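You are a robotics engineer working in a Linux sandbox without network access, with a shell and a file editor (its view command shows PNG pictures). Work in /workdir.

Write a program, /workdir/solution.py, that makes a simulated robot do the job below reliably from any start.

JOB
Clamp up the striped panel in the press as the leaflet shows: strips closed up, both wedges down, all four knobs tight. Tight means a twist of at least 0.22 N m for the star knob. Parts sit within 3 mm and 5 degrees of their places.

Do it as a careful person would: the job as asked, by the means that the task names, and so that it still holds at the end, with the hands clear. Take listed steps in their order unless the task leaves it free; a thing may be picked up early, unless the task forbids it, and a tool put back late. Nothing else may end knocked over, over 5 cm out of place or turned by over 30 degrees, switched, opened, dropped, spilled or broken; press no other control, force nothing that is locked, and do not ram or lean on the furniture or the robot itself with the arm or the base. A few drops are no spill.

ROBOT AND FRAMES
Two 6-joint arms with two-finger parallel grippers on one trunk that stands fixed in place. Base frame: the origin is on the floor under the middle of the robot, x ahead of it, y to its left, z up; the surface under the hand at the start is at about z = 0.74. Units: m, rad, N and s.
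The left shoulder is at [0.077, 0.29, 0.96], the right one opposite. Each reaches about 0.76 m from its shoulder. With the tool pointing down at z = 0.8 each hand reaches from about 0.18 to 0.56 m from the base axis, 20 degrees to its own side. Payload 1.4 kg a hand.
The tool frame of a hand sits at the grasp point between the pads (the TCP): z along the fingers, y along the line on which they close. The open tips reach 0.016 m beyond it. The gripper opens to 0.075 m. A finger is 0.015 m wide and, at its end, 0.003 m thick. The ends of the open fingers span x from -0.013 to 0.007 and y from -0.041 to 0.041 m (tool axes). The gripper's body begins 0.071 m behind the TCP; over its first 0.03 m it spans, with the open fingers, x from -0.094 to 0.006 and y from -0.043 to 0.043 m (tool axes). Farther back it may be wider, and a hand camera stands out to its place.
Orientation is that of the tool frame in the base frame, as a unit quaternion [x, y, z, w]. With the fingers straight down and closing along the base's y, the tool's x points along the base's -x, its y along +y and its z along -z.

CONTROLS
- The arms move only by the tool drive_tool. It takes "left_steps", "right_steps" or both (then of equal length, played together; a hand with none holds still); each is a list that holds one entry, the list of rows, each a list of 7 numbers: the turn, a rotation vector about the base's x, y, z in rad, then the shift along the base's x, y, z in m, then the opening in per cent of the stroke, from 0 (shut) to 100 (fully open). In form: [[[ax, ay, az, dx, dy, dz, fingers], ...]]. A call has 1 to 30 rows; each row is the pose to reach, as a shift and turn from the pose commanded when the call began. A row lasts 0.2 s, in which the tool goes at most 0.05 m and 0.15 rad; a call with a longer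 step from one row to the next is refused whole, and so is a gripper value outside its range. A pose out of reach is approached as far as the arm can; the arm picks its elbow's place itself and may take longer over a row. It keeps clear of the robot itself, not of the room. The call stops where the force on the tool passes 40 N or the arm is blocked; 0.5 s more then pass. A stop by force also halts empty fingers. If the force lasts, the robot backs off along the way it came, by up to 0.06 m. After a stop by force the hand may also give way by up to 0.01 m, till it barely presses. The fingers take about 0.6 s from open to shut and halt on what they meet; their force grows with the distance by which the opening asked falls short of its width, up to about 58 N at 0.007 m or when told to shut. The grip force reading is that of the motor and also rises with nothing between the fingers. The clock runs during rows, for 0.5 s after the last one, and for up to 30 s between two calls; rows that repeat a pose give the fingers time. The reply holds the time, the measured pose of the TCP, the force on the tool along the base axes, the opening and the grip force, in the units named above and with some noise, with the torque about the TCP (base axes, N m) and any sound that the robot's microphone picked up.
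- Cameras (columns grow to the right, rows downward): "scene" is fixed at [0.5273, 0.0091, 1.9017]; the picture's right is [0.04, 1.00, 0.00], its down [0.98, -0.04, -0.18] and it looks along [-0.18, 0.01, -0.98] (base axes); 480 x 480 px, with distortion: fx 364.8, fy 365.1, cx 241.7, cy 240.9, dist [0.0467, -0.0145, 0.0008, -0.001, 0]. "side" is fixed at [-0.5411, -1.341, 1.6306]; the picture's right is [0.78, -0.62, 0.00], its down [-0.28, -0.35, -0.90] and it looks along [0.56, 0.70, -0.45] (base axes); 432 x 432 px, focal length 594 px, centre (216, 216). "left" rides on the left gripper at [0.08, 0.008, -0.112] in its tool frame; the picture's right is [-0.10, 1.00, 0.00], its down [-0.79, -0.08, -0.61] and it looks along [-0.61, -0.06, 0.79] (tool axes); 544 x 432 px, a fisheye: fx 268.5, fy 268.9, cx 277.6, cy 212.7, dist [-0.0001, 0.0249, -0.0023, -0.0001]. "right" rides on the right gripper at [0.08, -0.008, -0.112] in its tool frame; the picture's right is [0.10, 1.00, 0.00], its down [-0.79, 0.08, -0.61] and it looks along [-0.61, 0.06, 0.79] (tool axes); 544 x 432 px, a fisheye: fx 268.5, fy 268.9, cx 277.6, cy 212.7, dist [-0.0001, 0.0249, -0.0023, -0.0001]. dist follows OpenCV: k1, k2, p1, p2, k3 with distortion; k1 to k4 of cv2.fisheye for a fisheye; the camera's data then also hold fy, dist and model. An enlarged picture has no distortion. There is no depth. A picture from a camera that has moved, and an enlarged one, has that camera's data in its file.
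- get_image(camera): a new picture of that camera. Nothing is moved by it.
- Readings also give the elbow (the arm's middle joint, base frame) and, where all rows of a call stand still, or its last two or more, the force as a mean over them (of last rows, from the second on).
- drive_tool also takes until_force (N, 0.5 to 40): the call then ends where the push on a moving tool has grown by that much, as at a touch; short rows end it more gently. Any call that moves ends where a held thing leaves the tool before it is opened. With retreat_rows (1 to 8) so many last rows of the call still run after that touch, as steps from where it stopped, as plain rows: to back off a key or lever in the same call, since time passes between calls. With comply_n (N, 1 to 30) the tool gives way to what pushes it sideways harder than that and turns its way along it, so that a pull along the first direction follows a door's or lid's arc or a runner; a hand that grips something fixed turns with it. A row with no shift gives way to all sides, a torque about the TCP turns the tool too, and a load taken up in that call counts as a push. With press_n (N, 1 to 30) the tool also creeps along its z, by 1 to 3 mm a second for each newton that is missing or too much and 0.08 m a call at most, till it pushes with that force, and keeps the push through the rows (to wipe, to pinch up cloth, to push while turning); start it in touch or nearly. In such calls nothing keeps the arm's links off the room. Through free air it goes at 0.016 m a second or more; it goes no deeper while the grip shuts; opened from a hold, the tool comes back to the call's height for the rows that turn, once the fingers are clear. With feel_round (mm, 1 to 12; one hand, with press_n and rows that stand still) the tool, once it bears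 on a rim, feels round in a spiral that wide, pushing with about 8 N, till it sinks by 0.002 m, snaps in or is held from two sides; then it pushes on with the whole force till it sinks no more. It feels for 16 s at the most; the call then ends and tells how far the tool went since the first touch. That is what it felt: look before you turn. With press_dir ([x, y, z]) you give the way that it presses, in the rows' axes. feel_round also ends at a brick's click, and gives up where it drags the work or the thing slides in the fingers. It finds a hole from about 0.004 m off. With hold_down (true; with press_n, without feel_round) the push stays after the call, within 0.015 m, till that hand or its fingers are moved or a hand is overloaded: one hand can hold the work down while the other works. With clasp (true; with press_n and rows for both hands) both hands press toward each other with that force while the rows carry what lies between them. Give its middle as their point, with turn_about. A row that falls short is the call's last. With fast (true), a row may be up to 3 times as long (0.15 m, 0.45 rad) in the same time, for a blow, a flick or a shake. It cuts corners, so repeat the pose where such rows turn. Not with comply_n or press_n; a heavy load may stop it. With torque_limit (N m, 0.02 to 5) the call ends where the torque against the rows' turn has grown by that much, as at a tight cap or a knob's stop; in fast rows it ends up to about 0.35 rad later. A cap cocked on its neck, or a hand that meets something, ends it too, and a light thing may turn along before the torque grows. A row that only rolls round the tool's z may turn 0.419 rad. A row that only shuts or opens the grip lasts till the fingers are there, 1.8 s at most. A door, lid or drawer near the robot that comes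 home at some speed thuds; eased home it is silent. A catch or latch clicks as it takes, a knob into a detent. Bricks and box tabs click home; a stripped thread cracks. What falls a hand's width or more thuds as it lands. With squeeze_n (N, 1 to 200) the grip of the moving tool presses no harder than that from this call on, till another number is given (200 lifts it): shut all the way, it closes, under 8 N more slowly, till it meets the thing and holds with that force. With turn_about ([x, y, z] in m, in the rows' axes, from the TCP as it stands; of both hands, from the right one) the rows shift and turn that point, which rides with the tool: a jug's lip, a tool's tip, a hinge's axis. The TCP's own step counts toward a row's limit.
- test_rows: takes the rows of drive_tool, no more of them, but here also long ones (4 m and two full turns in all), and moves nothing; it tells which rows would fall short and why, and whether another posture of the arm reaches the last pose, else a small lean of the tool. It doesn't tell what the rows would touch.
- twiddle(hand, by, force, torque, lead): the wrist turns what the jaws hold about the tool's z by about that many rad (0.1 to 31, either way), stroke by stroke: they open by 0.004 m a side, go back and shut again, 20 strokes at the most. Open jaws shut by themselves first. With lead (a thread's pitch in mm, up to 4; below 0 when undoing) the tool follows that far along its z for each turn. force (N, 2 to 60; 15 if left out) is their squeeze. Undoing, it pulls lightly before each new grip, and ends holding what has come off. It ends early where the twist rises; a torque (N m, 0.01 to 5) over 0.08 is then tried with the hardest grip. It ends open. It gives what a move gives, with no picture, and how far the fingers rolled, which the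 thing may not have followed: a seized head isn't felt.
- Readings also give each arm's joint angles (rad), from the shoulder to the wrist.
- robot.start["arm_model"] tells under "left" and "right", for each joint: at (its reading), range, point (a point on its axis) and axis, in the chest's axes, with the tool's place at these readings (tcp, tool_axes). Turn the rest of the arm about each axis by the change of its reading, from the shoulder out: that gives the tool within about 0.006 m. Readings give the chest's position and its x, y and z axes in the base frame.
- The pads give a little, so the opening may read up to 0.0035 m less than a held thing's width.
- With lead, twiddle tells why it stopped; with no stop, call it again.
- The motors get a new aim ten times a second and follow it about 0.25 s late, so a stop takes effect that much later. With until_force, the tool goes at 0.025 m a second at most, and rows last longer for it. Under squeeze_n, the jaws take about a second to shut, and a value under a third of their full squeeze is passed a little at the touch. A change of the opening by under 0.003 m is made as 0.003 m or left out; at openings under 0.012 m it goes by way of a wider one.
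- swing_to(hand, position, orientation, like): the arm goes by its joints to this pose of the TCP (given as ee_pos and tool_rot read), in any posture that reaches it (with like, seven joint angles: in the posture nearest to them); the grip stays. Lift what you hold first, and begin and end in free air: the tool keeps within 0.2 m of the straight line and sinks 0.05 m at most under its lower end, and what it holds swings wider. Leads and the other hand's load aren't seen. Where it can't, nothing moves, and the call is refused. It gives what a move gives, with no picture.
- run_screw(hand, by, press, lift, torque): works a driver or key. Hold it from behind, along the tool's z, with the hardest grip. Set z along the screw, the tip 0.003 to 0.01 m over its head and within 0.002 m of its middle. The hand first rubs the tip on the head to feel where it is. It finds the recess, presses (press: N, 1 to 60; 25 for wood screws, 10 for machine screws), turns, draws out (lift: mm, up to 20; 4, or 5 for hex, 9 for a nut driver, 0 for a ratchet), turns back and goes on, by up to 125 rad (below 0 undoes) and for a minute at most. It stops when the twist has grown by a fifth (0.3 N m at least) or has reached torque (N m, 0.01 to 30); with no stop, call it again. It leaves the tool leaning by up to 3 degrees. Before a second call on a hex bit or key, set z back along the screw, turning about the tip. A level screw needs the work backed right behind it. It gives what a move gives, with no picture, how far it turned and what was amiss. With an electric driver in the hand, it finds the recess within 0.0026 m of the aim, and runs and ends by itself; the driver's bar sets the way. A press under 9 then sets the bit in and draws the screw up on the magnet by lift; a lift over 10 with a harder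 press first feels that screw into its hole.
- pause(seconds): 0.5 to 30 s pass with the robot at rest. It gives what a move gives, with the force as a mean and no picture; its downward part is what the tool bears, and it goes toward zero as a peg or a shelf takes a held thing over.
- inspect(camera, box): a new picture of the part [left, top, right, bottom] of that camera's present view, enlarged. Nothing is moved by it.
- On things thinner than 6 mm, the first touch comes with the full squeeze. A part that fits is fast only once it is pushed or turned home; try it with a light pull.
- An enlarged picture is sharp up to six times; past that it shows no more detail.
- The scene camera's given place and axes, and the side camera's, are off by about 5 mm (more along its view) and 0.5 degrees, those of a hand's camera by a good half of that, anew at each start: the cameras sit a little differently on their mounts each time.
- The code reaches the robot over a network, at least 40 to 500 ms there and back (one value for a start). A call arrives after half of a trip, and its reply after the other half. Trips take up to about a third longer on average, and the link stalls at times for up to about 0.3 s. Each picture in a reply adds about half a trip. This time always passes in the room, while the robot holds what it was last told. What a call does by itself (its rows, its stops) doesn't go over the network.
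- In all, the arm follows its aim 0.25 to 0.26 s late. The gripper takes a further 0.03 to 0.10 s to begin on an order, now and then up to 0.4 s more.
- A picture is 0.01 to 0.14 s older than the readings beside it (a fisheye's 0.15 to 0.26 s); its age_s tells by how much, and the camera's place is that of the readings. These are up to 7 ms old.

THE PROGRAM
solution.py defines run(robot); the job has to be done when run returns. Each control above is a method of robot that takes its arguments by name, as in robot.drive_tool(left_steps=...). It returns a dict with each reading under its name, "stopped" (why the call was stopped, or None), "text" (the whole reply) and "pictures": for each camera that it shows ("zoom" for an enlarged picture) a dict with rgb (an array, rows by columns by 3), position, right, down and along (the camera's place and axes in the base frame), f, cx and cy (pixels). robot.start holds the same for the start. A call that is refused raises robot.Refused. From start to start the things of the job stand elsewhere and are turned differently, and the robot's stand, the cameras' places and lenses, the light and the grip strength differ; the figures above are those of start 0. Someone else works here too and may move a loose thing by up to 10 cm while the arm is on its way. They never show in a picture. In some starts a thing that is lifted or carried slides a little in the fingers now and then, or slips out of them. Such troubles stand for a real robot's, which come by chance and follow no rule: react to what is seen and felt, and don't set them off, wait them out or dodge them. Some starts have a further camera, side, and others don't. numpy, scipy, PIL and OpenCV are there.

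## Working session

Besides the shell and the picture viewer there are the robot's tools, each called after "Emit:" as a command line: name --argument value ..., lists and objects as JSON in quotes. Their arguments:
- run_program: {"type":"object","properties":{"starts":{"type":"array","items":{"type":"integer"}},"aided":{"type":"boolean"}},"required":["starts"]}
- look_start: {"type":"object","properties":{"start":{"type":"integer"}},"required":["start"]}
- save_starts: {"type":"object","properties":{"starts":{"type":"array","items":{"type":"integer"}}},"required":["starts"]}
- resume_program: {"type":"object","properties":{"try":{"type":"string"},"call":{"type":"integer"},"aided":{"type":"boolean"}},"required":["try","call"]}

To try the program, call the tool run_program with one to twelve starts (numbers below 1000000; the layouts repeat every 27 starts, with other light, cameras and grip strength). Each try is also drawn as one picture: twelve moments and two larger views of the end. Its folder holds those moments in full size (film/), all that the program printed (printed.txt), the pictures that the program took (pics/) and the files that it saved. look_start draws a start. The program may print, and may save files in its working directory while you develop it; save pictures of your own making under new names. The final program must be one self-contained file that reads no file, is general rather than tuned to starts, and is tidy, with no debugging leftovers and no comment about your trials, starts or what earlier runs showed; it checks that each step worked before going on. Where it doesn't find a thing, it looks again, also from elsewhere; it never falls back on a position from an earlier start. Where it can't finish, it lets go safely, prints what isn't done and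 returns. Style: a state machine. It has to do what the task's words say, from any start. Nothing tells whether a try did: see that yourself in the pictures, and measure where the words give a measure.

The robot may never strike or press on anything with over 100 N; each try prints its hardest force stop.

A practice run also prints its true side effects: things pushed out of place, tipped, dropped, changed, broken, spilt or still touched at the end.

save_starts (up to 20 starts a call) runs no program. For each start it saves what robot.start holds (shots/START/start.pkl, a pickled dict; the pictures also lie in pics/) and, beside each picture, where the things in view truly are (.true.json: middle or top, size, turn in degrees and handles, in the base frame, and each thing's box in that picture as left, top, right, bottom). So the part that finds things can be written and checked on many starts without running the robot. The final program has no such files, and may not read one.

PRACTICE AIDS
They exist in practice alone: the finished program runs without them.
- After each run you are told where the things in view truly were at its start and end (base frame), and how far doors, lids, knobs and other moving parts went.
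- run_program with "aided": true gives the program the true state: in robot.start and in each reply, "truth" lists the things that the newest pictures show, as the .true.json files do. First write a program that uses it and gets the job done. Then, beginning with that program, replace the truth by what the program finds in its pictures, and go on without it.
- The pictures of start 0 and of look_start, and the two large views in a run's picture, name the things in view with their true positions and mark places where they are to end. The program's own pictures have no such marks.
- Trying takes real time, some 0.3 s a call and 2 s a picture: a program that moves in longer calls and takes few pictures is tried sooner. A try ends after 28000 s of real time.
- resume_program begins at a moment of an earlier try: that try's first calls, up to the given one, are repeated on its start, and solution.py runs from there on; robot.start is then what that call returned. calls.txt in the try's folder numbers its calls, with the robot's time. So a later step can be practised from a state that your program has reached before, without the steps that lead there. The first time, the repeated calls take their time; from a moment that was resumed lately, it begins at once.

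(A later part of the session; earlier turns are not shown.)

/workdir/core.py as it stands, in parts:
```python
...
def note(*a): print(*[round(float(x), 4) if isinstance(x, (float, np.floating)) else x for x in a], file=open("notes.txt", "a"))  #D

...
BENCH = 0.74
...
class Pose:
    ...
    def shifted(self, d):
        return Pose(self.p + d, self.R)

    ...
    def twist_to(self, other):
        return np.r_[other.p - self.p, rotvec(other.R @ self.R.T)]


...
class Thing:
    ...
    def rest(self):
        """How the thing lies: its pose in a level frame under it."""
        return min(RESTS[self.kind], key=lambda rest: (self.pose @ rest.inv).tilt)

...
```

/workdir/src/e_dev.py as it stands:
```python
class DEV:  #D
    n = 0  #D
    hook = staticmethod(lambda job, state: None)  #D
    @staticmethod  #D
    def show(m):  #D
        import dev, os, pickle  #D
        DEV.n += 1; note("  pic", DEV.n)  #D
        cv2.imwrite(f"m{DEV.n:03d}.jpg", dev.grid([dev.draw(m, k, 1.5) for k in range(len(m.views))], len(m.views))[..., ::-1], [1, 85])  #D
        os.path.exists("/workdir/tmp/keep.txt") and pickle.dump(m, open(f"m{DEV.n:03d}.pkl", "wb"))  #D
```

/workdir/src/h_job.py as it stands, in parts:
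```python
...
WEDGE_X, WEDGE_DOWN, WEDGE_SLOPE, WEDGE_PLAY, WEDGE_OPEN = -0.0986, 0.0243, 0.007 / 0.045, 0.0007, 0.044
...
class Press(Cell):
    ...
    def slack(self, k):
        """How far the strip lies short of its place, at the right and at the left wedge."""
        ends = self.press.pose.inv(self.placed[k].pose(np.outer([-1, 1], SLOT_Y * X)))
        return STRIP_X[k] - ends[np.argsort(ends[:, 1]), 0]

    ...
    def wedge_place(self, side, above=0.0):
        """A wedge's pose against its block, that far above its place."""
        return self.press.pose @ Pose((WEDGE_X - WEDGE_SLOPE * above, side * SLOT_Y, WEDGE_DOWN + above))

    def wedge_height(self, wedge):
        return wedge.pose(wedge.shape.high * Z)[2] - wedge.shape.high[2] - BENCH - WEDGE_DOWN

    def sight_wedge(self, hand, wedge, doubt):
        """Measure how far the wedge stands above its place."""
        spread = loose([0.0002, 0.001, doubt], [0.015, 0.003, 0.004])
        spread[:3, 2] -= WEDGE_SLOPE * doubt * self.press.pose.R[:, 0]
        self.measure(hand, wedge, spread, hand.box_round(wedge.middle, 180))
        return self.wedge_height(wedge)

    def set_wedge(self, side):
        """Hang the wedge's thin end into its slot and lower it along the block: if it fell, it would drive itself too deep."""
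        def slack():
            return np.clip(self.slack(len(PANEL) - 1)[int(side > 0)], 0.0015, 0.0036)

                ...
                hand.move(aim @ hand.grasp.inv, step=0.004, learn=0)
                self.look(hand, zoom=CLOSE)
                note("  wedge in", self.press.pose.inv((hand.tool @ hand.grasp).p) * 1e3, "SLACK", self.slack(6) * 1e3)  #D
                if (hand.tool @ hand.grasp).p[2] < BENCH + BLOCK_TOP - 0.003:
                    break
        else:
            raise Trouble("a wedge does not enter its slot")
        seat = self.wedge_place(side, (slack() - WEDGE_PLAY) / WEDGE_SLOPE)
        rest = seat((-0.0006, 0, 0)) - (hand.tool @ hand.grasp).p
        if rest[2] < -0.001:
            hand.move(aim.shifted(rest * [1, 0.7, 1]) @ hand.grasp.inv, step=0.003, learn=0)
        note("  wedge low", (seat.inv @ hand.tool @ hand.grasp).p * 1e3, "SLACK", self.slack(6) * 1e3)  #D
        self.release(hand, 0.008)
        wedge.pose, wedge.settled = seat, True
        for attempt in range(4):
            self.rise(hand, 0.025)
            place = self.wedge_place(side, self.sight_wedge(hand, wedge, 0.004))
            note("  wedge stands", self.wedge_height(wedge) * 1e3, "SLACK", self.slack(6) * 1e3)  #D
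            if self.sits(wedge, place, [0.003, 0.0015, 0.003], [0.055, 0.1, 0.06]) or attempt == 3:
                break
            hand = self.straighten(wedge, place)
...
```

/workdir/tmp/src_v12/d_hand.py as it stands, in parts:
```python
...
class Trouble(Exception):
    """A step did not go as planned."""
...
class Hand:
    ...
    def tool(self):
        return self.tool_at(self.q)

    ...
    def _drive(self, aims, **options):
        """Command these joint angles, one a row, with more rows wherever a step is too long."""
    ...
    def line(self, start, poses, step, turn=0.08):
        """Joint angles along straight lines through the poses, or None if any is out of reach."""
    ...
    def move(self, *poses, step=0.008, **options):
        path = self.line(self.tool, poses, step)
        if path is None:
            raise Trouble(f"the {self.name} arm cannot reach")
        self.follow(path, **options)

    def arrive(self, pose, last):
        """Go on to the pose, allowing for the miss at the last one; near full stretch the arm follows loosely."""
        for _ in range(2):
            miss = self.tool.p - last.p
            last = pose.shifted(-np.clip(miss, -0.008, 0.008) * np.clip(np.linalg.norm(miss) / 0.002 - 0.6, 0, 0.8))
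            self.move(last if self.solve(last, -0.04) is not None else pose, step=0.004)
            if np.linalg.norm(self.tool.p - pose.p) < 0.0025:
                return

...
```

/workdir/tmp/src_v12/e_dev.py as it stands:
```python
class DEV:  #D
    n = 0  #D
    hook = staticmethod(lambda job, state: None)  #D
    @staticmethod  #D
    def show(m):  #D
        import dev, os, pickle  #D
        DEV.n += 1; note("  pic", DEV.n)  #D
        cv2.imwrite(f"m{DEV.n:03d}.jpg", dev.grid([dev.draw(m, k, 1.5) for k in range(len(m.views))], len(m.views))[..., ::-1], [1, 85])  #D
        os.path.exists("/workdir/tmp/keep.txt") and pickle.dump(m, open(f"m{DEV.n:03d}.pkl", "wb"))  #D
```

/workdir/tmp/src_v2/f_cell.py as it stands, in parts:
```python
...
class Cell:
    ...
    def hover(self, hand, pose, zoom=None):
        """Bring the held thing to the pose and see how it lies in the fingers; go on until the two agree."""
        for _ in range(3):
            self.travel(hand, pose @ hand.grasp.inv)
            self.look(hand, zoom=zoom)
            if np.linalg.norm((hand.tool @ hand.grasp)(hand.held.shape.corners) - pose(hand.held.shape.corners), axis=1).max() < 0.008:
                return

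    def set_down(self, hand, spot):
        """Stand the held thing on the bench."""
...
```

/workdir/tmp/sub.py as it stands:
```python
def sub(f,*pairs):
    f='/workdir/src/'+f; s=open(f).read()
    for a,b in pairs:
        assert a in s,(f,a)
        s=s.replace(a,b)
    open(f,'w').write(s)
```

View /workdir/tmp/mont.png

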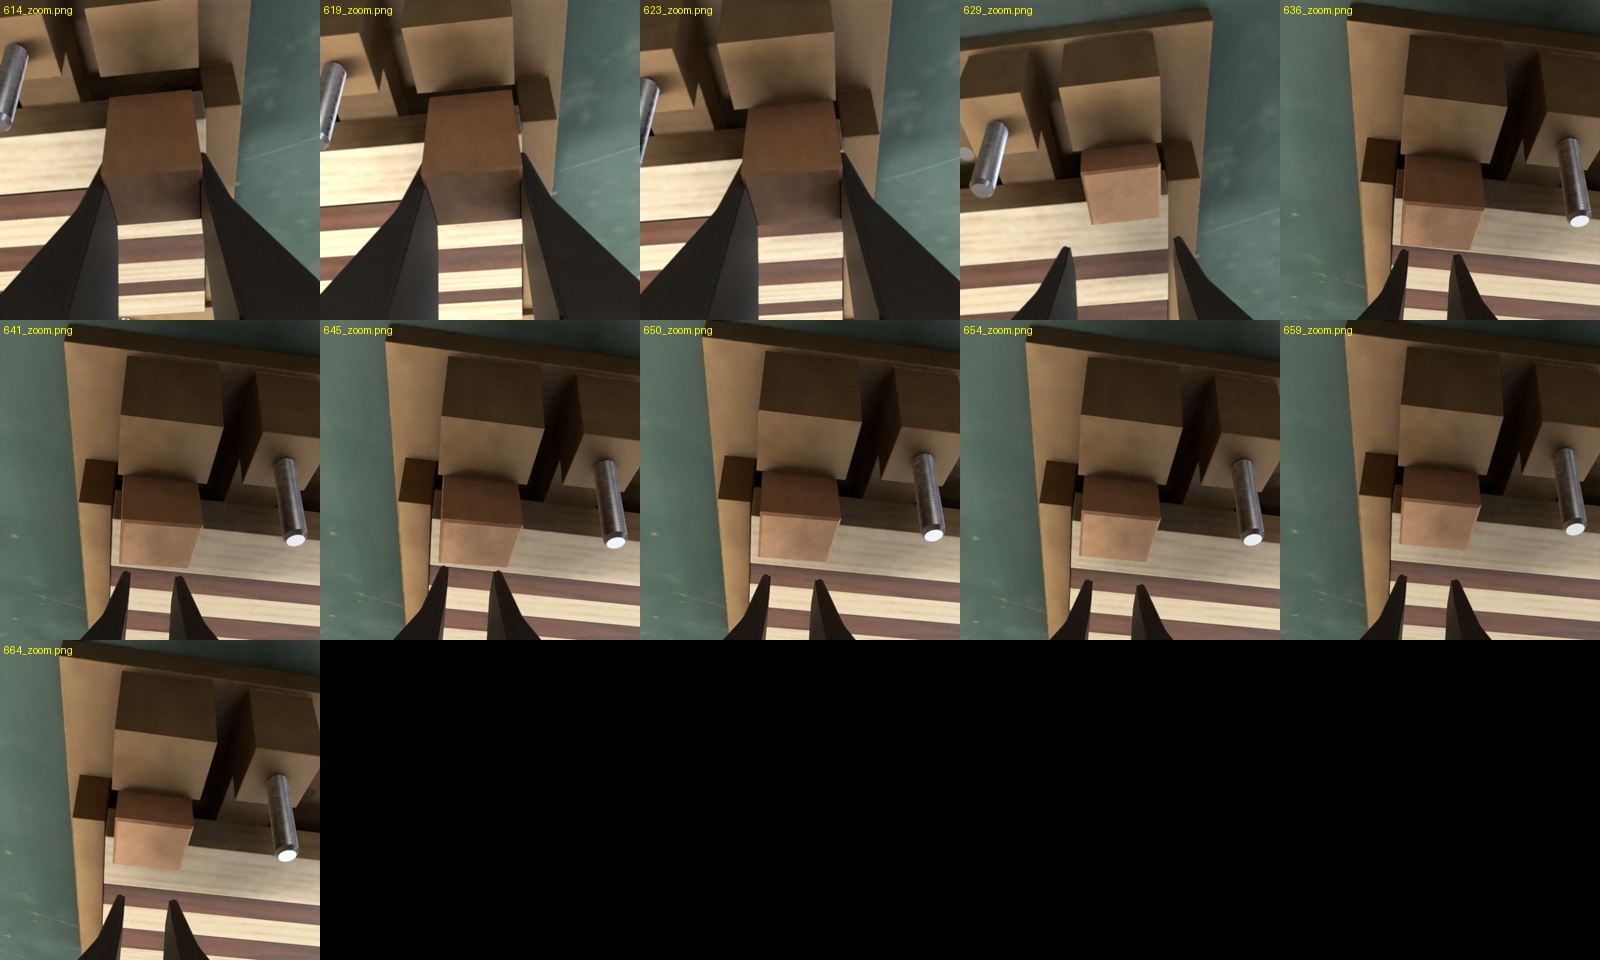

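```bash
cd /workdir; cd tmp; python - <<'E'
from sub import sub
sub('d_hand.py',
('''    def arrive(self, pose, last):''','''    def carry_on(self, shift):
        """Go a little farther the way that the tool has just come; the joints keep the lead that they have."""
        path = self.line(self.tool, [self.tool.shifted(shift)], 0.003)
        if path is None:
            raise Trouble(f"the {self.name} arm cannot reach")
        self._drive([self.aim + q - self.q for q in path])

    def arrive(self, pose, last):'''))
sub('h_job.py',
('''        rest = seat((-0.0006, 0, 0)) - (hand.tool @ hand.grasp).p
        if rest[2] < -0.001:
            hand.move(aim.shifted(rest * [1, 0.7, 1]) @ hand.grasp.inv, step=0.003, learn=0)
        note("  wedge low", (seat.inv @ hand.tool @ hand.grasp).p * 1e3, "SLACK", self.slack(6) * 1e3)  #D
''','''        for _ in range(3):
            above = (hand.tool @ hand.grasp).p[2] - seat.p[2]
            if above > DEV.UP + 0.0015:
                hand.carry_on((DEV.UP - above) * Z)
                note("  wedge on", above * 1e3, (seat.inv @ hand.tool @ hand.grasp).p * 1e3)  #D
        note("  wedge low", (seat.inv @ hand.tool @ hand.grasp).p * 1e3, "SLACK", self.slack(6) * 1e3, "seat", (seat.p[2] - BENCH - WEDGE_DOWN) * 1e3, "turn", seat.twist_to(hand.tool @ hand.grasp)[3:] * 1e3)  #D
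'''),
('''        return self.wedge_height(wedge)

    def set_wedge''','''        note("  WT", self.wedge_height(wedge) * 1e3, [round(t["centre"][2] * 1e3 - 785.5, 1) for t in self.robot.last.get("truth", []) if "wedge" in t["name"] and abs(t["centre"][1] - wedge.pose.p[1]) < 0.04 and t["centre"][2] > 0.77], self.wedge_place(1, self.wedge_height(wedge)).twist_to(wedge.pose)[[0, 3, 4, 5]] * 1e3)  #D
        return self.wedge_height(wedge)

    def set_wedge'''))
sub('e_dev.py',('    n = 0  #D','    n, UP = 0, 0.003  #D'))
E
cd ..; ./freeze.sh; echo SET_BAR > tmp/halt.txt; touch tmp/keep.txt; grep -o '"centre": [^]]*]' shots/0/pics/000_scene.true.json | head -2; df -h . | tail -1
```

```text
"centre": [0.506, 0.343, 0.749]
"centre": [0.342, 0.349, 0.749]
/dev/vda        252G   33G   49G  41% /
```

Emit:
run_program --starts '[473,475,478,468,470,464,467,462,459,465]' --aided true

```text
start 473: the program ran to its end; ended at 783 s after 561 calls; force stops 0; side effects: none; picture: runs/085_start473/film.png
truly, at the start (base frame, m): wide ash strip middle [0.478, 0.408, 0.749], turned 5.0 degrees; narrow walnut strip middle [0.54, 0.559, 0.749], turned 165.0 degrees; narrow ash strip middle [0.49, -0.111, 0.749], turned -3.0 degrees; wide walnut strip middle [0.525, -0.171, 0.749], turned -1.0 degrees; narrow ash strip middle [0.536, 0.341, 0.749], turned -2.0 degrees; narrow walnut strip middle [0.506, 0.27, 0.749], turned 9.0 degrees; wide ash strip middle [0.489, 0.517, 0.749], turned 174.0 degrees; press wedge middle [0.723, 0.006, 0.763], turned 40.0 degrees; oak clamping bar middle [0.513, -0.247, 0.75], turned -89.0 degrees; press wedge middle [0.456, -0.343, 0.763], turned -49.0 degrees; oak clamping bar middle [0.535, -0.294, 0.75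], turned -90.0 degrees; star knob middle [0.377, -0.344, 0.751], turned -177.0 degrees; star knob middle [0.362, -0.174, 0.751], turned 63.0 degrees; star knob middle [0.777, -0.217, 0.751], turned 130.0 degrees; star knob middle [0.411, -0.398, 0.751], turned -89.0 degrees; model divider middle [0.445, -0.523, 0.8], turned -90.0 degrees
truly, at the end (base frame, m): wide ash strip middle [0.655, 0.08, 0.781], turned -90.0 degrees; narrow walnut strip middle [0.527, 0.08, 0.781], turned 90.0 degrees; narrow ash strip middle [0.55, 0.08, 0.781], turned -90.0 degrees; wide walnut strip middle [0.577, 0.08, 0.781], turned 90.0 degrees; narrow ash strip middle [0.604, 0.081, 0.781], turned -90.0 degrees; narrow walnut strip middle [0.627, 0.08, 0.781], turned -90.0 degrees; wide ash strip middle [0.499, 0.081, 0.781], turned 90.0 degrees; press wedge middle [0.467, 0.179, 0.786], turned -90.0 degrees; oak clamping bar middle [0.513, -0.247, 0.75], turned -89.0 degrees; press wedge middle [0.467, -0.018, 0.785], turned -90.0 degrees; oak clamping bar middle [0.535, -0.294, 0.75], turned -90.0 degrees; star knob middle [0.377, -0.344, 0.751], turned -177.0 degrees; star knob middle [0.362, -0.174, 0.751], turned 63.0 degrees; star knob middle [0.777, -0.217, 0.751], turned 130.0 degrees; star knob middle [0.411, -0.398, 0.751], turned -89.0 degrees; model divider middle [0.445, -0.523, 0.8], turned -90.0 degrees

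start 475: the program ran to its end; ended at 1094 s after 619 calls; force stops 0; side effects: none; picture: runs/085_start475/film.png
truly, at the start (base frame, m): wide ash strip middle [0.534, 0.247, 0.749], turned 1.0 degrees; narrow walnut strip middle [0.634, 0.324, 0.749], turned 177.0 degrees; narrow ash strip middle [0.561, -0.282, 0.749], turned -3.0 degrees; wide walnut strip middle [0.507, -0.338, 0.749], turned 1.0 degrees; narrow ash strip middle [0.508, 0.189, 0.749], turned -3.0 degrees; narrow walnut strip middle [0.623, 0.115, 0.749], turned -175.0 degrees; wide ash strip middle [0.479, 0.399, 0.749], turned -180.0 degrees; press wedge middle [0.75, -0.149, 0.763], turned 171.0 degrees; oak clamping bar middle [0.578, -0.397, 0.75], turned -91.0 degrees; press wedge middle [0.395, -0.141, 0.763], turned 83.0 degrees; oak clamping bar middle [0.551, -0.461, 0.75], turned -93.0 degrees; star knob middle [0.705, -0.594, 0.751], turned 164.0 degrees; star knob middle [0.36, -0.244, 0.751], turned 104.0 degrees; star knob middle [0.45, -0.59, 0.751], turned 45.0 degrees; star knob middle [0.619, -0.553, 0.751], turned -5.0 degrees; model divider middle [0.445, -0.673, 0.8], turned -90.0 degrees
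truly, at the end (base frame, m): wide ash strip middle [0.655, -0.07, 0.781], turned -90.0 degrees; narrow walnut strip middle [0.627, -0.07, 0.781], turned 90.0 degrees; narrow ash strip middle [0.604, -0.07, 0.781], turned 90.0 degrees; wide walnut strip middle [0.577, -0.07, 0.781], turned 90.0 degrees; narrow ash strip middle [0.55, -0.07, 0.781], turned -90.0 degrees; narrow walnut strip middle [0.527, -0.069, 0.781], turned 90.0 degrees; wide ash strip middle [0.499, -0.07, 0.781], turned 90.0 degrees; press wedge middle [0.467, 0.03, 0.786], turned -90.0 degrees; oak clamping bar middle [0.578, -0.397, 0.75], turned -91.0 degrees; press wedge middle [0.467, -0.171, 0.785], turned -90.0 degrees; oak clamping bar middle [0.551, -0.461, 0.75], turned -93.0 degrees; star knob middle [0.705, -0.594, 0.751], turned 164.0 degrees; star knob middle [0.36, -0.244, 0.751], turned 104.0 degrees; star knob middle [0.45, -0.59, 0.751], turned 45.0 degrees; star knob middle [0.619, -0.553, 0.751], turned -5.0 degrees
recovering: the narrow walnut is not where it was expected
recovering: a narrow walnut has been moved
recovering: a narrow walnut has been moved

start 478: the program ran to its end; ended at 865 s after 462 calls; force stops 0; side effects: none; picture: runs/085_start478/film.png
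truly, at the start (base frame, m): wide ash strip middle [0.448, 0.239, 0.749], turned 3.0 degrees; narrow walnut strip middle [0.633, 0.31, 0.749], turned 2.0 degrees; narrow ash strip middle [0.471, -0.25, 0.749], turned 3.0 degrees; wide walnut strip middle [0.494, -0.316, 0.749], turned -1.0 degrees; narrow ash strip middle [0.482, 0.185, 0.749], turned 0.0 degrees; narrow walnut strip middle [0.516, 0.12, 0.749], turned -2.0 degrees; wide ash strip middle [0.42, 0.389, 0.749], turned -174.0 degrees; press wedge middle [0.587, -0.563, 0.763], turned 39.0 degrees; oak clamping bar middle [0.455, -0.388, 0.75], turned -84.0 degrees; press wedge middle [0.63, -0.26, 0.763], turned 14.0 degrees; oak clamping bar middle [0.501, -0.452, 0.75], turned -88.0 degrees; star knob middle [0.429, -0.572, 0.751], turned 99.0 degrees; star knob middle [0.352, -0.583, 0.751], turned 164.0 degrees; star knob middle [0.502, -0.549, 0.751], turned 69.0 degrees; star knob middle [0.757, -0.318, 0.751], turned 64.0 degrees; model divider middle [0.395, -0.673, 0.8], turned -90.0 degrees
truly, at the end (base frame, m): wide ash strip middle [0.605, -0.07, 0.781], turned -90.0 degrees; narrow walnut strip middle [0.476, -0.07, 0.781], turned -90.0 degrees; narrow ash strip middle [0.553, -0.069, 0.781], turned 90.0 degrees; wide walnut strip middle [0.526, -0.07, 0.781], turned 90.0 degrees; narrow ash strip middle [0.499, -0.07, 0.781], turned -90.0 degrees; narrow walnut strip middle [0.576, -0.07, 0.781], turned -90.0 degrees; wide ash strip middle [0.448, -0.07, 0.781], turned 90.0 degrees; press wedge middle [0.417, -0.17, 0.788], turned -90.0 degrees; oak clamping bar middle [0.455, -0.388, 0.75], turned -84.0 degrees; press wedge middle [0.417, 0.03, 0.786], turned -90.0 degrees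; oak clamping bar middle [0.501, -0.452, 0.75], turned -88.0 degrees; star knob middle [0.429, -0.572, 0.751], turned 99.0 degrees; star knob middle [0.352, -0.583, 0.751], turned 164.0 degrees; star knob middle [0.502, -0.549, 0.751], turned 69.0 degrees; star knob middle [0.757, -0.318, 0.751], turned 64.0 degrees; model divider middle [0.395, -0.673, 0.8], turned -90.0 degrees

start 468: the program ran to its end; ended at 838 s after 475 calls; force stops 0; side effects: none; picture: runs/085_start468/film.png
truly, at the start (base frame, m): wide ash strip middle [0.389, 0.245, 0.749], turned -3.0 degrees; narrow walnut strip middle [0.373, 0.333, 0.749], turned 9.0 degrees; narrow ash strip middle [0.514, -0.281, 0.749], turned 3.0 degrees; wide walnut strip middle [0.44, -0.335, 0.749], turned 0.0 degrees; narrow ash strip middle [0.432, 0.185, 0.749], turned 0.0 degrees; narrow walnut strip middle [0.47, 0.13, 0.749], turned -5.0 degrees; wide ash strip middle [0.454, 0.383, 0.749], turned -179.0 degrees; press wedge middle [0.662, -0.169, 0.763], turned -6.0 degrees; oak clamping bar middle [0.433, -0.391, 0.75], turned -87.0 degrees; press wedge middle [0.722, -0.435, 0.763], turned -92.0 degrees; oak clamping bar middle [0.461, -0.474, 0.75], turned -83.0 degrees; star knob middle [0.265, -0.331, 0.751], turned 111.0 degrees; star knob middle [0.683, -0.494, 0.751], turned 162.0 degrees; star knob middle [0.408, -0.585, 0.751], turned 140.0 degrees; star knob middle [0.273, -0.472, 0.751], turned 24.0 degrees; model divider middle [0.345, -0.673, 0.8], turned -90.0 degrees
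truly, at the end (base frame, m): wide ash strip middle [0.555, -0.07, 0.781], turned -90.0 degrees; narrow walnut strip middle [0.527, -0.07, 0.781], turned -90.0 degrees; narrow ash strip middle [0.504, -0.069, 0.781], turned 90.0 degrees; wide walnut strip middle [0.477, -0.07, 0.781], turned 90.0 degrees; narrow ash strip middle [0.45, -0.07, 0.781], turned -90.0 degrees; narrow walnut strip middle [0.427, -0.069, 0.781], turned -90.0 degrees; wide ash strip middle [0.399, -0.07, 0.781], turned 90.0 degrees; press wedge middle [0.367, 0.03, 0.787], turned -90.0 degrees; oak clamping bar middle [0.433, -0.391, 0.75], turned -87.0 degrees; press wedge middle [0.367, -0.17, 0.783], turned -90.0 degrees; oak clamping bar middle [0.461, -0.474, 0.75], turned -83.0 degrees; star knob middle [0.265, -0.331, 0.751], turned 111.0 degrees; star knob middle [0.683, -0.494, 0.751], turned 162.0 degrees; star knob middle [0.408, -0.585, 0.751], turned 140.0 degrees; star knob middle [0.273, -0.472, 0.751], turned 24.0 degrees; model divider middle [0.345, -0.673, 0.8], turned -90.0 degrees

start 470: the program ran to its end; ended at 1300 s after 773 calls; force stops 0; side effects: none; picture: runs/085_start470/film.png
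truly, at the start (base frame, m): wide ash strip middle [0.42, 0.4, 0.749], turned 5.0 degrees; narrow walnut strip middle [0.479, 0.49, 0.749], turned 176.0 degrees; narrow ash strip middle [0.48, -0.098, 0.749], turned 2.0 degrees; wide walnut strip middle [0.444, -0.168, 0.749], turned -1.0 degrees; narrow ash strip middle [0.457, 0.338, 0.749], turned -2.0 degrees; narrow walnut strip middle [0.473, 0.268, 0.749], turned -2.0 degrees; wide ash strip middle [0.472, 0.542, 0.749], turned -175.0 degrees; press wedge middle [0.33, -0.01, 0.763], turned -38.0 degrees; oak clamping bar middle [0.435, -0.247, 0.75], turned -88.0 degrees; press wedge middle [0.535, -0.412, 0.763], turned 163.0 degrees; oak clamping bar middle [0.484, -0.3, 0.75], turned -87.0 degrees; star knob middle [0.407, -0.36, 0.751], turned 177.0 degrees; star knob middle [0.472, -0.371, 0.751], turned 87.0 degrees; star knob middle [0.728, -0.321, 0.751], turned -49.0 degrees; star knob middle [0.804, -0.228, 0.751], turned -115.0 degrees; model divider middle [0.395, -0.523, 0.8], turned -90.0 degrees
truly, at the end (base frame, m): wide ash strip middle [0.603, 0.079, 0.781], turned -90.0 degrees; narrow walnut strip middle [0.475, 0.081, 0.781], turned 90.0 degrees; narrow ash strip middle [0.498, 0.081, 0.781], turned -90.0 degrees; wide walnut strip middle [0.525, 0.08, 0.781], turned -90.0 degrees; narrow ash strip middle [0.552, 0.08, 0.781], turned -90.0 degrees; narrow walnut strip middle [0.575, 0.08, 0.781], turned -90.0 degrees; wide ash strip middle [0.447, 0.08, 0.781], turned 90.0 degrees; press wedge middle [0.474, -0.142, 0.763], turned -90.0 degrees; oak clamping bar middle [0.435, -0.247, 0.75], turned -88.0 degrees; press wedge middle [0.535, -0.412, 0.763], turned 163.0 degrees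; oak clamping bar middle [0.484, -0.3, 0.75], turned -87.0 degrees; star knob middle [0.407, -0.36, 0.751], turned 177.0 degrees; star knob middle [0.472, -0.371, 0.751], turned 87.0 degrees; star knob middle [0.728, -0.321, 0.751], turned -49.0 degrees; star knob middle [0.804, -0.228, 0.751], turned -115.0 degrees; model divider middle [0.395, -0.523, 0.8], turned -90.0 degrees
recovering: a wide walnut has been moved
recovering: a narrow walnut has been moved
recovering: the wedge is not where it was expected
recovering: the wedge is not seen in the fingers
recovering: the wedge is not where it was expected
recovering: the wedge is not where it was expected
recovering: a narrow ash has been moved
recovering: the wedge is not seen in the fingers
recovering: a narrow ash has been moved
recovering: a wedge does not enter its slot
recovering: a bar has been moved
not done: setting the wedges, pushing the wedges down, laying the bars, putting on the knobs, tightening the knobs, the last check (the wedge is not where it was expected)

start 464: the program ran to its end; ended at 705 s after 491 calls; force stops 0; side effects: none; picture: runs/085_start464/film.png
truly, at the start (base frame, m): wide ash strip middle [0.42, 0.236, 0.749], turned -1.0 degrees; narrow walnut strip middle [0.445, 0.296, 0.749], turned -176.0 degrees; narrow ash strip middle [0.432, -0.259, 0.749], turned 5.0 degrees; wide walnut strip middle [0.42, -0.328, 0.749], turned -2.0 degrees; narrow ash strip middle [0.432, 0.185, 0.749], turned 0.0 degrees; narrow walnut strip middle [0.386, 0.131, 0.749], turned 5.0 degrees; wide ash strip middle [0.399, 0.391, 0.749], turned 177.0 degrees; press wedge middle [0.599, -0.292, 0.763], turned -133.0 degrees; oak clamping bar middle [0.491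, -0.383, 0.75], turned -90.0 degrees; press wedge middle [0.782, -0.308, 0.763], turned 73.0 degrees; oak clamping bar middle [0.422, -0.49, 0.75], turned -79.0 degrees; star knob middle [0.253, -0.235, 0.751], turned -101.0 degrees; star knob middle [0.284, -0.411, 0.751], turned -119.0 degrees; star knob middle [0.368, -0.579, 0.751], turned 47.0 degrees; star knob middle [0.536, -0.577, 0.751], turned -14.0 degrees; model divider middle [0.345, -0.673, 0.8], turned -90.0 degrees
truly, at the end (base frame, m): wide ash strip middle [0.555, -0.069, 0.781], turned -90.0 degrees; narrow walnut strip middle [0.427, -0.069, 0.781], turned 90.0 degrees; narrow ash strip middle [0.504, -0.07, 0.781], turned 90.0 degrees; wide walnut strip middle [0.477, -0.07, 0.781], turned 90.0 degrees; narrow ash strip middle [0.45, -0.07, 0.781], turned -90.0 degrees; narrow walnut strip middle [0.527, -0.069, 0.781], turned 90.0 degrees; wide ash strip middle [0.399, -0.071, 0.781], turned 90.0 degrees; press wedge middle [0.367, -0.17, 0.787], turned -90.0 degrees; oak clamping bar middle [0.491, -0.383, 0.75], turned -90.0 degrees; press wedge middle [0.367, 0.03, 0.783], turned -90.0 degrees; oak clamping bar middle [0.422, -0.49, 0.75], turned -79.0 degrees; star knob middle [0.253, -0.235, 0.751], turned -101.0 degrees; star knob middle [0.284, -0.411, 0.751], turned -119.0 degrees; star knob middle [0.368, -0.579, 0.751], turned 47.0 degrees; star knob middle [0.536, -0.577, 0.751], turned -14.0 degrees; model divider middle [0.345, -0.673, 0.8], turned -90.0 degrees
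recovering: the wedge is not where it was expected

start 467: the program ran to its end; ended at 763 s after 559 calls; force stops 0; side effects: none; picture: runs/085_start467/film.png
truly, at the start (base frame, m): wide ash strip middle [0.387, 0.3, 0.749], turned 5.0 degrees; narrow walnut strip middle [0.389, 0.373, 0.749], turned -4.0 degrees; narrow ash strip middle [0.429, -0.205, 0.749], turned -3.0 degrees; wide walnut strip middle [0.437, -0.277, 0.749], turned 5.0 degrees; narrow ash strip middle [0.415, 0.223, 0.749], turned 2.0 degrees; narrow walnut strip middle [0.607, 0.26, 0.749], turned -83.0 degrees; wide ash strip middle [0.415, 0.435, 0.749], turned 178.0 degrees; press wedge middle [0.605, -0.432, 0.763], turned 128.0 degrees; oak clamping bar middle [0.4, -0.345, 0.75], turned -87.0 degrees; press wedge middle [0.445, -0.543, 0.763], turned 30.0 degrees; oak clamping bar middle [0.419, -0.409, 0.75], turned -87.0 degrees; star knob middle [0.42, -0.479, 0.751], turned 72.0 degrees; star knob middle [0.328, -0.545, 0.751], turned -15.0 degrees; star knob middle [0.623, -0.245, 0.751], turned -80.0 degrees; star knob middle [0.623, -0.316, 0.751], turned 174.0 degrees; model divider middle [0.345, -0.623, 0.8], turned -90.0 degrees
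truly, at the end (base frame, m): wide ash strip middle [0.554, -0.02, 0.781], turned -90.0 degrees; narrow walnut strip middle [0.526, -0.02, 0.781], turned -90.0 degrees; narrow ash strip middle [0.503, -0.02, 0.781], turned 90.0 degrees; wide walnut strip middle [0.476, -0.02, 0.781], turned 90.0 degrees; narrow ash strip middle [0.449, -0.021, 0.781], turned -90.0 degrees; narrow walnut strip middle [0.426, -0.02, 0.781], turned -90.0 degrees; wide ash strip middle [0.398, -0.021, 0.781], turned 90.0 degrees; press wedge middle [0.367, 0.079, 0.786], turned -90.0 degrees; oak clamping bar middle [0.4, -0.345, 0.75], turned -87.0 degrees; press wedge middle [0.367, -0.119, 0.787], turned -90.0 degrees; oak clamping bar middle [0.419, -0.409, 0.75], turned -87.0 degrees; star knob middle [0.42, -0.479, 0.751], turned 72.0 degrees; star knob middle [0.328, -0.545, 0.751], turned -15.0 degrees; star knob middle [0.623, -0.245, 0.751], turned -80.0 degrees; star knob middle [0.623, -0.316, 0.751], turned 174.0 degrees; model divider middle [0.345, -0.623, 0.8], turned -90.0 degrees
recovering: a narrow walnut has been moved

start 462: the program ran to its end; ended at 1023 s after 602 calls; force stops 0; side effects: none; picture: runs/085_start462/film.png
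truly, at the start (base frame, m): wide ash strip middle [0.475, 0.296, 0.749], turned 0.0 degrees; narrow walnut strip middle [0.465, 0.482, 0.749], turned 175.0 degrees; narrow ash strip middle [0.489, -0.21, 0.749], turned 0.0 degrees; wide walnut strip middle [0.475, -0.271, 0.749], turned -1.0 degrees; narrow ash strip middle [0.482, 0.235, 0.749], turned 0.0 degrees; narrow walnut strip middle [0.45, 0.16, 0.749], turned -1.0 degrees; wide ash strip middle [0.475, 0.419, 0.749], turned -180.0 degrees; press wedge middle [0.706, -0.332, 0.763], turned 164.0 degrees; oak clamping bar middle [0.485, -0.336, 0.75], turned -90.0 degrees; press wedge middle [0.635, -0.465, 0.763], turned -31.0 degrees; oak clamping bar middle [0.485, -0.394, 0.75], turned -90.0 degrees; star knob middle [0.314, -0.353, 0.751], turned 82.0 degrees; star knob middle [0.422, -0.491, 0.751], turned -149.0 degrees; star knob middle [0.334, -0.455, 0.751], turned -92.0 degrees; star knob middle [0.692, -0.403, 0.751], turned -127.0 degrees
truly, at the end (base frame, m): wide ash strip middle [0.605, -0.02, 0.781], turned -90.0 degrees; narrow walnut strip middle [0.477, -0.02, 0.781], turned 90.0 degrees; narrow ash strip middle [0.554, -0.02, 0.781], turned 90.0 degrees; wide walnut strip middle [0.527, -0.021, 0.781], turned 90.0 degrees; narrow ash strip middle [0.5, -0.021, 0.781], turned -90.0 degrees; narrow walnut strip middle [0.577, -0.02, 0.781], turned -90.0 degrees; wide ash strip middle [0.449, -0.02, 0.781], turned 90.0 degrees; press wedge middle [0.417, 0.08, 0.786], turned -90.0 degrees; oak clamping bar middle [0.485, -0.336, 0.75], turned -90.0 degrees; press wedge middle [0.417, -0.12, 0.786], turned -90.0 degrees; oak clamping bar middle [0.485, -0.394, 0.75], turned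 -90.0 degrees; star knob middle [0.314, -0.353, 0.751], turned 82.0 degrees; star knob middle [0.422, -0.491, 0.751], turned -149.0 degrees; star knob middle [0.334, -0.455, 0.751], turned -92.0 degrees; star knob middle [0.692, -0.403, 0.751], turned -127.0 degrees; model divider middle [0.395, -0.623, 0.8], turned -90.0 degrees
recovering: the wide walnut is not where it was expected
recovering: the right arm stopped: stopped in row 12 (right hand): the held thing left the tool; the commanded pose is now the measured one
recovering: the left arm stopped: stopped in row 6 (left hand): the held thing left the tool; the commanded pose is now the measured one

start 459: the program ran to its end; ended at 909 s after 518 calls; force stops 0; side effects: none; picture: runs/085_start459/film.png
truly, at the start (base frame, m): wide ash strip middle [0.506, 0.343, 0.749], turned 11.0 degrees; narrow walnut strip middle [0.342, 0.349, 0.749], turned -162.0 degrees; narrow ash strip middle [0.47, -0.206, 0.749], turned -1.0 degrees; wide walnut strip middle [0.393, -0.263, 0.749], turned 3.0 degrees; narrow ash strip middle [0.452, 0.236, 0.749], turned -10.0 degrees; narrow walnut strip middle [0.419, 0.16, 0.749], turned 3.0 degrees; wide ash strip middle [0.425, 0.44, 0.749], turned 179.0 degrees; press wedge middle [0.621, -0.441, 0.763], turned -93.0 degrees; oak clamping bar middle [0.467, -0.337, 0.75], turned -96.0 degrees; press wedge middle [0.311, -0.138, 0.763], turned 19.0 degrees; oak clamping bar middle [0.435, -0.394, 0.75], turned -90.0 degrees; star knob middle [0.442, -0.487, 0.751], turned -8.0 degrees; star knob middle [0.629, -0.222, 0.751], turned -93.0 degrees; star knob middle [0.327, -0.513, 0.751], turned -93.0 degrees; star knob middle [0.286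, -0.456, 0.751], turned 7.0 degrees; model divider middle [0.345, -0.623, 0.8], turned -90.0 degrees
truly, at the end (base frame, m): wide ash strip middle [0.555, -0.02, 0.781], turned -90.0 degrees; narrow walnut strip middle [0.427, -0.02, 0.781], turned 90.0 degrees; narrow ash strip middle [0.504, -0.02, 0.781], turned 90.0 degrees; wide walnut strip middle [0.477, -0.02, 0.781], turned 90.0 degrees; narrow ash strip middle [0.45, -0.02, 0.781], turned -90.0 degrees; narrow walnut strip middle [0.527, -0.02, 0.781], turned -90.0 degrees; wide ash strip middle [0.399, -0.02, 0.781], turned 90.0 degrees; press wedge middle [0.367, -0.12, 0.784], turned -90.0 degrees; oak clamping bar middle [0.467, -0.337, 0.75], turned -96.0 degrees; press wedge middle [0.367, 0.08, 0.787], turned -90.0 degrees; oak clamping bar middle [0.435, -0.394, 0.75], turned -90.0 degrees; star knob middle [0.442, -0.487, 0.751], turned -8.0 degrees; star knob middle [0.629, -0.222, 0.751], turned -93.0 degrees; star knob middle [0.327, -0.513, 0.751], turned -93.0 degrees; star knob middle [0.286, -0.456, 0.751], turned 7.0 degrees; model divider middle [0.345, -0.623, 0.8], turned -90.0 degrees
recovering: a narrow walnut has been moved

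start 465: the program ran to its end; ended at 789 s after 559 calls; force stops 0; side effects: none; picture: runs/085_start465/film.png
truly, at the start (base frame, m): wide ash strip middle [0.467, 0.287, 0.749], turned -1.0 degrees; narrow walnut strip middle [0.599, 0.356, 0.749], turned 6.0 degrees; narrow ash strip middle [0.477, -0.2, 0.749], turned 1.0 degrees; wide walnut strip middle [0.327, -0.046, 0.749], turned 85.0 degrees; narrow ash strip middle [0.492, 0.229, 0.749], turned 1.0 degrees; narrow walnut strip middle [0.481, 0.179, 0.749], turned 1.0 degrees; wide ash strip middle [0.427, 0.429, 0.749], turned -175.0 degrees; press wedge middle [0.553, -0.264, 0.763], turned -12.0 degrees; oak clamping bar middle [0.462, -0.318, 0.75], turned -90.0 degrees; press wedge middle [0.639, -0.312, 0.763], turned 88.0 degrees; oak clamping bar middle [0.465, -0.376, 0.75], turned -93.0 degrees; star knob middle [0.393, -0.443, 0.751], turned 98.0 degrees; star knob middle [0.461, -0.541, 0.751], turned -35.0 degrees; star knob middle [0.452, -0.454, 0.751], turned 175.0 degrees; star knob middle [0.595, -0.473, 0.751], turned 18.0 degrees; model divider middle [0.395, -0.623, 0.8], turned -90.0 degrees
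truly, at the end (base frame, m): wide ash strip middle [0.604, -0.02, 0.781], turned -90.0 degrees; narrow walnut strip middle [0.476, -0.02, 0.781], turned -90.0 degrees; narrow ash strip middle [0.553, -0.019, 0.781], turned 90.0 degrees; wide walnut strip middle [0.526, -0.021, 0.781], turned 90.0 degrees; narrow ash strip middle [0.499, -0.02, 0.781], turned -90.0 degrees; narrow walnut strip middle [0.576, -0.019, 0.781], turned -90.0 degrees; wide ash strip middle [0.448, -0.02, 0.781], turned 90.0 degrees; press wedge middle [0.417, -0.119, 0.786], turned -90.0 degrees; oak clamping bar middle [0.462, -0.318, 0.75], turned -90.0 degrees; press wedge middle [0.417, 0.08, 0.787], turned -90.0 degrees; oak clamping bar middle [0.465, -0.376, 0.75], turned -93.0 degrees; star knob middle [0.393, -0.443, 0.751], turned 98.0 degrees; star knob middle [0.461, -0.541, 0.751], turned -35.0 degrees; star knob middle [0.452, -0.454, 0.751], turned 175.0 degrees; star knob middle [0.595, -0.473, 0.751], turned 18.0 degrees; model divider middle [0.395, -0.623, 0.8], turned -90.0 degrees
```

```bash
cd /workdir; cat > tmp/w6.sh <<'E'
#!/bin/bash
for d in runs/$1_start*; do echo -n "${d#runs/}: "; grep -E '^strip 6 short|wedge in|wedge low|wedge on|WT|^TRUTH|TROUBLE' $d/notes.txt | awk '/^strip 6/{s=$0;n++;next} {if(s){print s; print n; s=""} print}' | sed -E 's/([0-9]\.[0-9])[0-9]+/\1/g; s/  +/ /g; s/\[ /[/g; s/ \]/]/g; s/strip 6 short ([^ ]*) slack (\[[^]]*\]).*/s6 \2/; s/TRUTH.*(we.*we.*)/T \1/; s/SLACK //; s/wedge //; s/WT ([^ ]*) \[([^]]*)\].*/\1=\2/; s/on ([^ ]*) .*/on \1/' | uniq | tr '\n' '|' | sed 's/| /|/g' | cut -c1-1100; echo; done
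E
chmod +x tmp/w6.sh; tmp/w6.sh 085
```

```text
085_start459: TROUBLE a narrow walnut has been moved|s6 [3.0 3.4]|10|in [-100.1 -100.1 38.4] [1.7 3.9]|on 7.5|low [0.0 0.2 3.1] [1.7 3.9] seat 6.6 turn [-1.4 0.9 -3.0]|0.0=1.5|-0.7=0.5|in [-100.5 99.9 39.5] [1.2 3.2]|low [0.6 -0.2 -1.3] [1.2 3.2] seat 16.5 turn [6.1 5.4 2.5]|13.3=14.5|10.6=11.5|T we[-98,-100,46] we[-100,100,57]|10.5=11.5|7.3=8.5|7.1=8.5|7.3=7.5|2.8=3.5|0.5=1.5|T we[-98,-100,44] we[-98,100,47]|

085_start462: TROUBLE the wide walnut is not where it was expected|TROUBLE the right arm stopped: stopped in row 12 (right hand): the held thing left the tool; the commanded pose is now the measured one|TROUBLE the left arm stopped: stopped in row 6 (left hand): the held thing left the tool; the commanded pose is now the measured one|s6 [3.8 2.8]|8|in [-101.4 -99.5 40.8] [3.2 3.]|low [-0.2 0.6 0.4] [3.2 3.] seat 16.1 turn [6.1 16.2 -1.0]|14.7=15.5|11.5=12.5|in [-100.9 101.3 40.5] [3.4 2.8]|low [-0.2 1.1 2.4] [3.4 2.8] seat 13.7 turn [2.6 6.6 -0.7]|10.3=11.5|T we[-100,101,57] we[-100,-100,58]|11.1=12.5|7.4=7.5|7.1=7.5|6.8=6.5|6.7=5.5|1.2=1.5|8.2=9.5|5.7=5.5|4.1=5.5|4.2=5.5|4.9=4.5|3.1=4.5|3.2=2.5|1.8=2.5|-0.1=0.5|T we[-98,100,46] we[-98,-100,46]|

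085_start464: s6 [3.9 1.9]|6|TROUBLE the is not where it was expected|in [-101.2 -100.1 40.5] [3.3 2.0]|low [-0.0 0.1 -0.5] [3.3 2.0] seat 16.7 turn [-4.9 9.6 -0.3]|14.5=15.5|13.4=14.5|in [-101.4 100.4 39.7] [3.4 1.6]|on 9.1|on 4.8|low [-0.8 1.3 2.9] [3.4 1.6] seat 6.2 turn [-1.8 17.4 4.9]|0.3=1.5|2.0=0.5|T we[-98,100,46] we[-100,-100,59]|12.5=13.5|10.1=10.5|9.4=9.5|8.3=8.5|8.9=7.5|5.1=5.5|3.5=3.5|3.2=3.5|1.5=1.5|-3.0=-2.5|T we[-98,-100,47] we[-98,100,43]|

085_start465: s6 [3.3 3.0]|7|in [-100.9 -99.5 39.7] [2.8 3.3]|low [-0.2 0.6 1.7] [2.8 3.3] seat 13.7 turn [2.1 12.2 -0.7]|13.0=13.5|in [-102.1 98.9 40.6] [3.6 2.6]|low [-1.5 -1.3 3.7] [3.6 2.6] seat 12.6 turn [-3.9 7.3 -1.4]|10.9=11.5|9.8=10.5|T we[-100,-99,59] we[-100,101,56]|12.6=13.5|11.2=11.5|9.2=9.5|7.7=8.5|6.1=6.5|4.3=4.5|7.2=8.5|7.5=8.5|7.3=8.5|6.8=6.5|4.0=3.5|3.5=4.5|0.7=1.5|1.7=2.5|3.2=2.5|3.0=2.5|2.7=1.5|1.0=1.5|T we[-98,-99,46] we[-98,100,47]|

085_start467: TROUBLE a narrow walnut has been moved|s6 [3.4 3.3]|7|in [-100.8 -99.4 41.1] [2.9 3.5]|low [0.0 0.7 2.3] [2.9 3.5] seat 14.5 turn [2.9 -1.2 5.8]|13.5=14.5|in [-101.8 99.8 43.1] [3.8 3.2]|low [-0.7 -0.3 2.4] [3.8 3.2] seat 16.4 turn [3.9 0.7 -0.0]|13.1=14.5|T we[-100,99,60] we[-100,-99,60]|13.2=14.5|11.5=11.5|10.5=10.5|7.9=8.5|7.4=7.5|7.4=5.5|3.9=4.5|11.8=12.5|10.5=11.5|8.1=8.5|7.1=5.5|3.3=3.5|2.5=2.5|1.5=1.5|3.1=3.5|2.5=2.5|2.3=2.5|2.4=2.5|0.2=0.5|T we[-98,99,46] we[-98,-99,47]|

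085_start468: s6 [3.7 2.2]|7|in [-101.0 -102.5 38.1] [3.1 3.8]|low [-0.0 -2.3 -2.1] [3.1 3.8] seat 15.9 turn [-3.2 4.9 -4.0]|-2.0=-0.5|-2.5=-1.5|in [-100.5 98.8 41.6] [1.0 2.2]|on 7.3|low [0.0 -0.8 2.7] [1.0 2.2] seat 10.0 turn [2.0 7.1 1.0]|7.9=8.5|4.8=6.5|T we[-98,-100,44] we[-99,100,52]|4.8=6.5|6.0=5.5|5.0=4.5|2.0=3.5|0.9=1.5|T we[-98,100,47] we[-98,-100,43]|

085_start470: TROUBLE a wide walnut has been moved|TROUBLE a narrow walnut has been moved|s6 [3.9 3.2]|5|TROUBLE the is not where it was expected|TROUBLE the is not seen in the fingers|TROUBLE the is not where it was expected|TROUBLE a narrow ash has been moved|TROUBLE the is not seen in the fingers|TROUBLE a narrow ash has been moved|in [-100.9 -99.7 51.5] [11. 10.1]|in [-101.6 -100.6 50.7] [11.1 10.4]|in [-101.3 -99.1 50.8] [11.1 10.6]|in [-99.8 -99.0 50.6] [11.3 10.8]|in [-100.6 -100.4 50.6] [11.2 10.7]|in [-100.8 -99.4 50.3] [11.4 10.9]|in [-100.9 -100.6 50.8] [11.7 11.5]|in [-101.4 -100.3 51.0] [11.4 11.4]|in [-101.4 -99.4 50.6] [11.9 12.1]|in [-99.8 -100.8 51.3] [11.8 12.1]|TROUBLE a does not enter its slot|TROUBLE a bar has been moved|TROUBLE the is not where it was expected|

085_start473: s6 [3.6 3.7]|8|in [-100.9 -99.2 42.5] [3.2 3.7]|low [0.2 0.9 1.7] [3.2 3.7] seat 16.4 turn [-2.2 3.3 -4.9]|12.7=13.5|in [-102.1 100.2 38.4] [3.7 3.3]|low [-0.9 0.0 -2.7] [3.7 3.3] seat 16.8 turn [4.4 37.6 1.2]|13.3=14.5|T we[-100,100,60] we[-100,-98,58]|12.0=12.5|10.4=11.5|9.5=9.5|7.8=8.5|4.3=4.5|12.2=13.5|11.6=12.5|9.8=10.5|8.1=8.5|8.0=6.5|3.6=4.5|2.8=3.5|2.4=2.5|2.2=2.5|2.1=2.5|-0.2=0.5|3.0=3.5|0.3=0.5|T we[-98,99,46] we[-98,-98,45]|

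085_start475: TROUBLE the narrow walnut is not where it was expected|TROUBLE a narrow walnut has been moved|s6 [3.5 1.8]|8|in [-101.0 -99.4 42.5] [3.3 1.6]|low [0.1 0.7 1.3] [3.3 1.6] seat 16.8 turn [3.6 0.9 0.6]|14.3=15.5|13.1=14.5|in [-100.3 100.1 40.7] [3.5 1.7]|on 9.8|on 5.5|low [0.5 -0.6 2.3] [3.5 1.7] seat 6.5 turn [0.5 2.3 -1.6]|2.0=3.5|T we[-99,100,49] we[-100,-101,60]|13.3=14.5|13.6=12.5|10.0=10.5|7.8=7.5|7.6=7.5|7.0=7.5|7.3=5.5|3.2=3.5|3.4=3.5|2.6=2.5|3.8=2.5|2.5=0.5|-0.5=-0.5|0.1=0.5|T we[-98,100,46] we[-98,-101,45]|

085_start478: s6 [3.3 3.8]|3|in [-100.9 -100.4 40.1] [2.8 3.8]|low [-0.1 -0.2 1.7] [2.8 3.8] seat 14.0 turn [3.5 13.7 -2.]|5.7=6.5|4.2=5.5|3.1=4.5|in [-100.8 99.7 40.2] [1.9 3.0]|low [0.0 -0.4 0.9] [1.9 3.0] seat 15.0 turn [0.7 17.0 -0.2]|-0.4=0.5|T we[-98,-100,48] we[-98,100,46]|1.5=2.5|T we[-98,-100,48] we[-98,100,46]|
```

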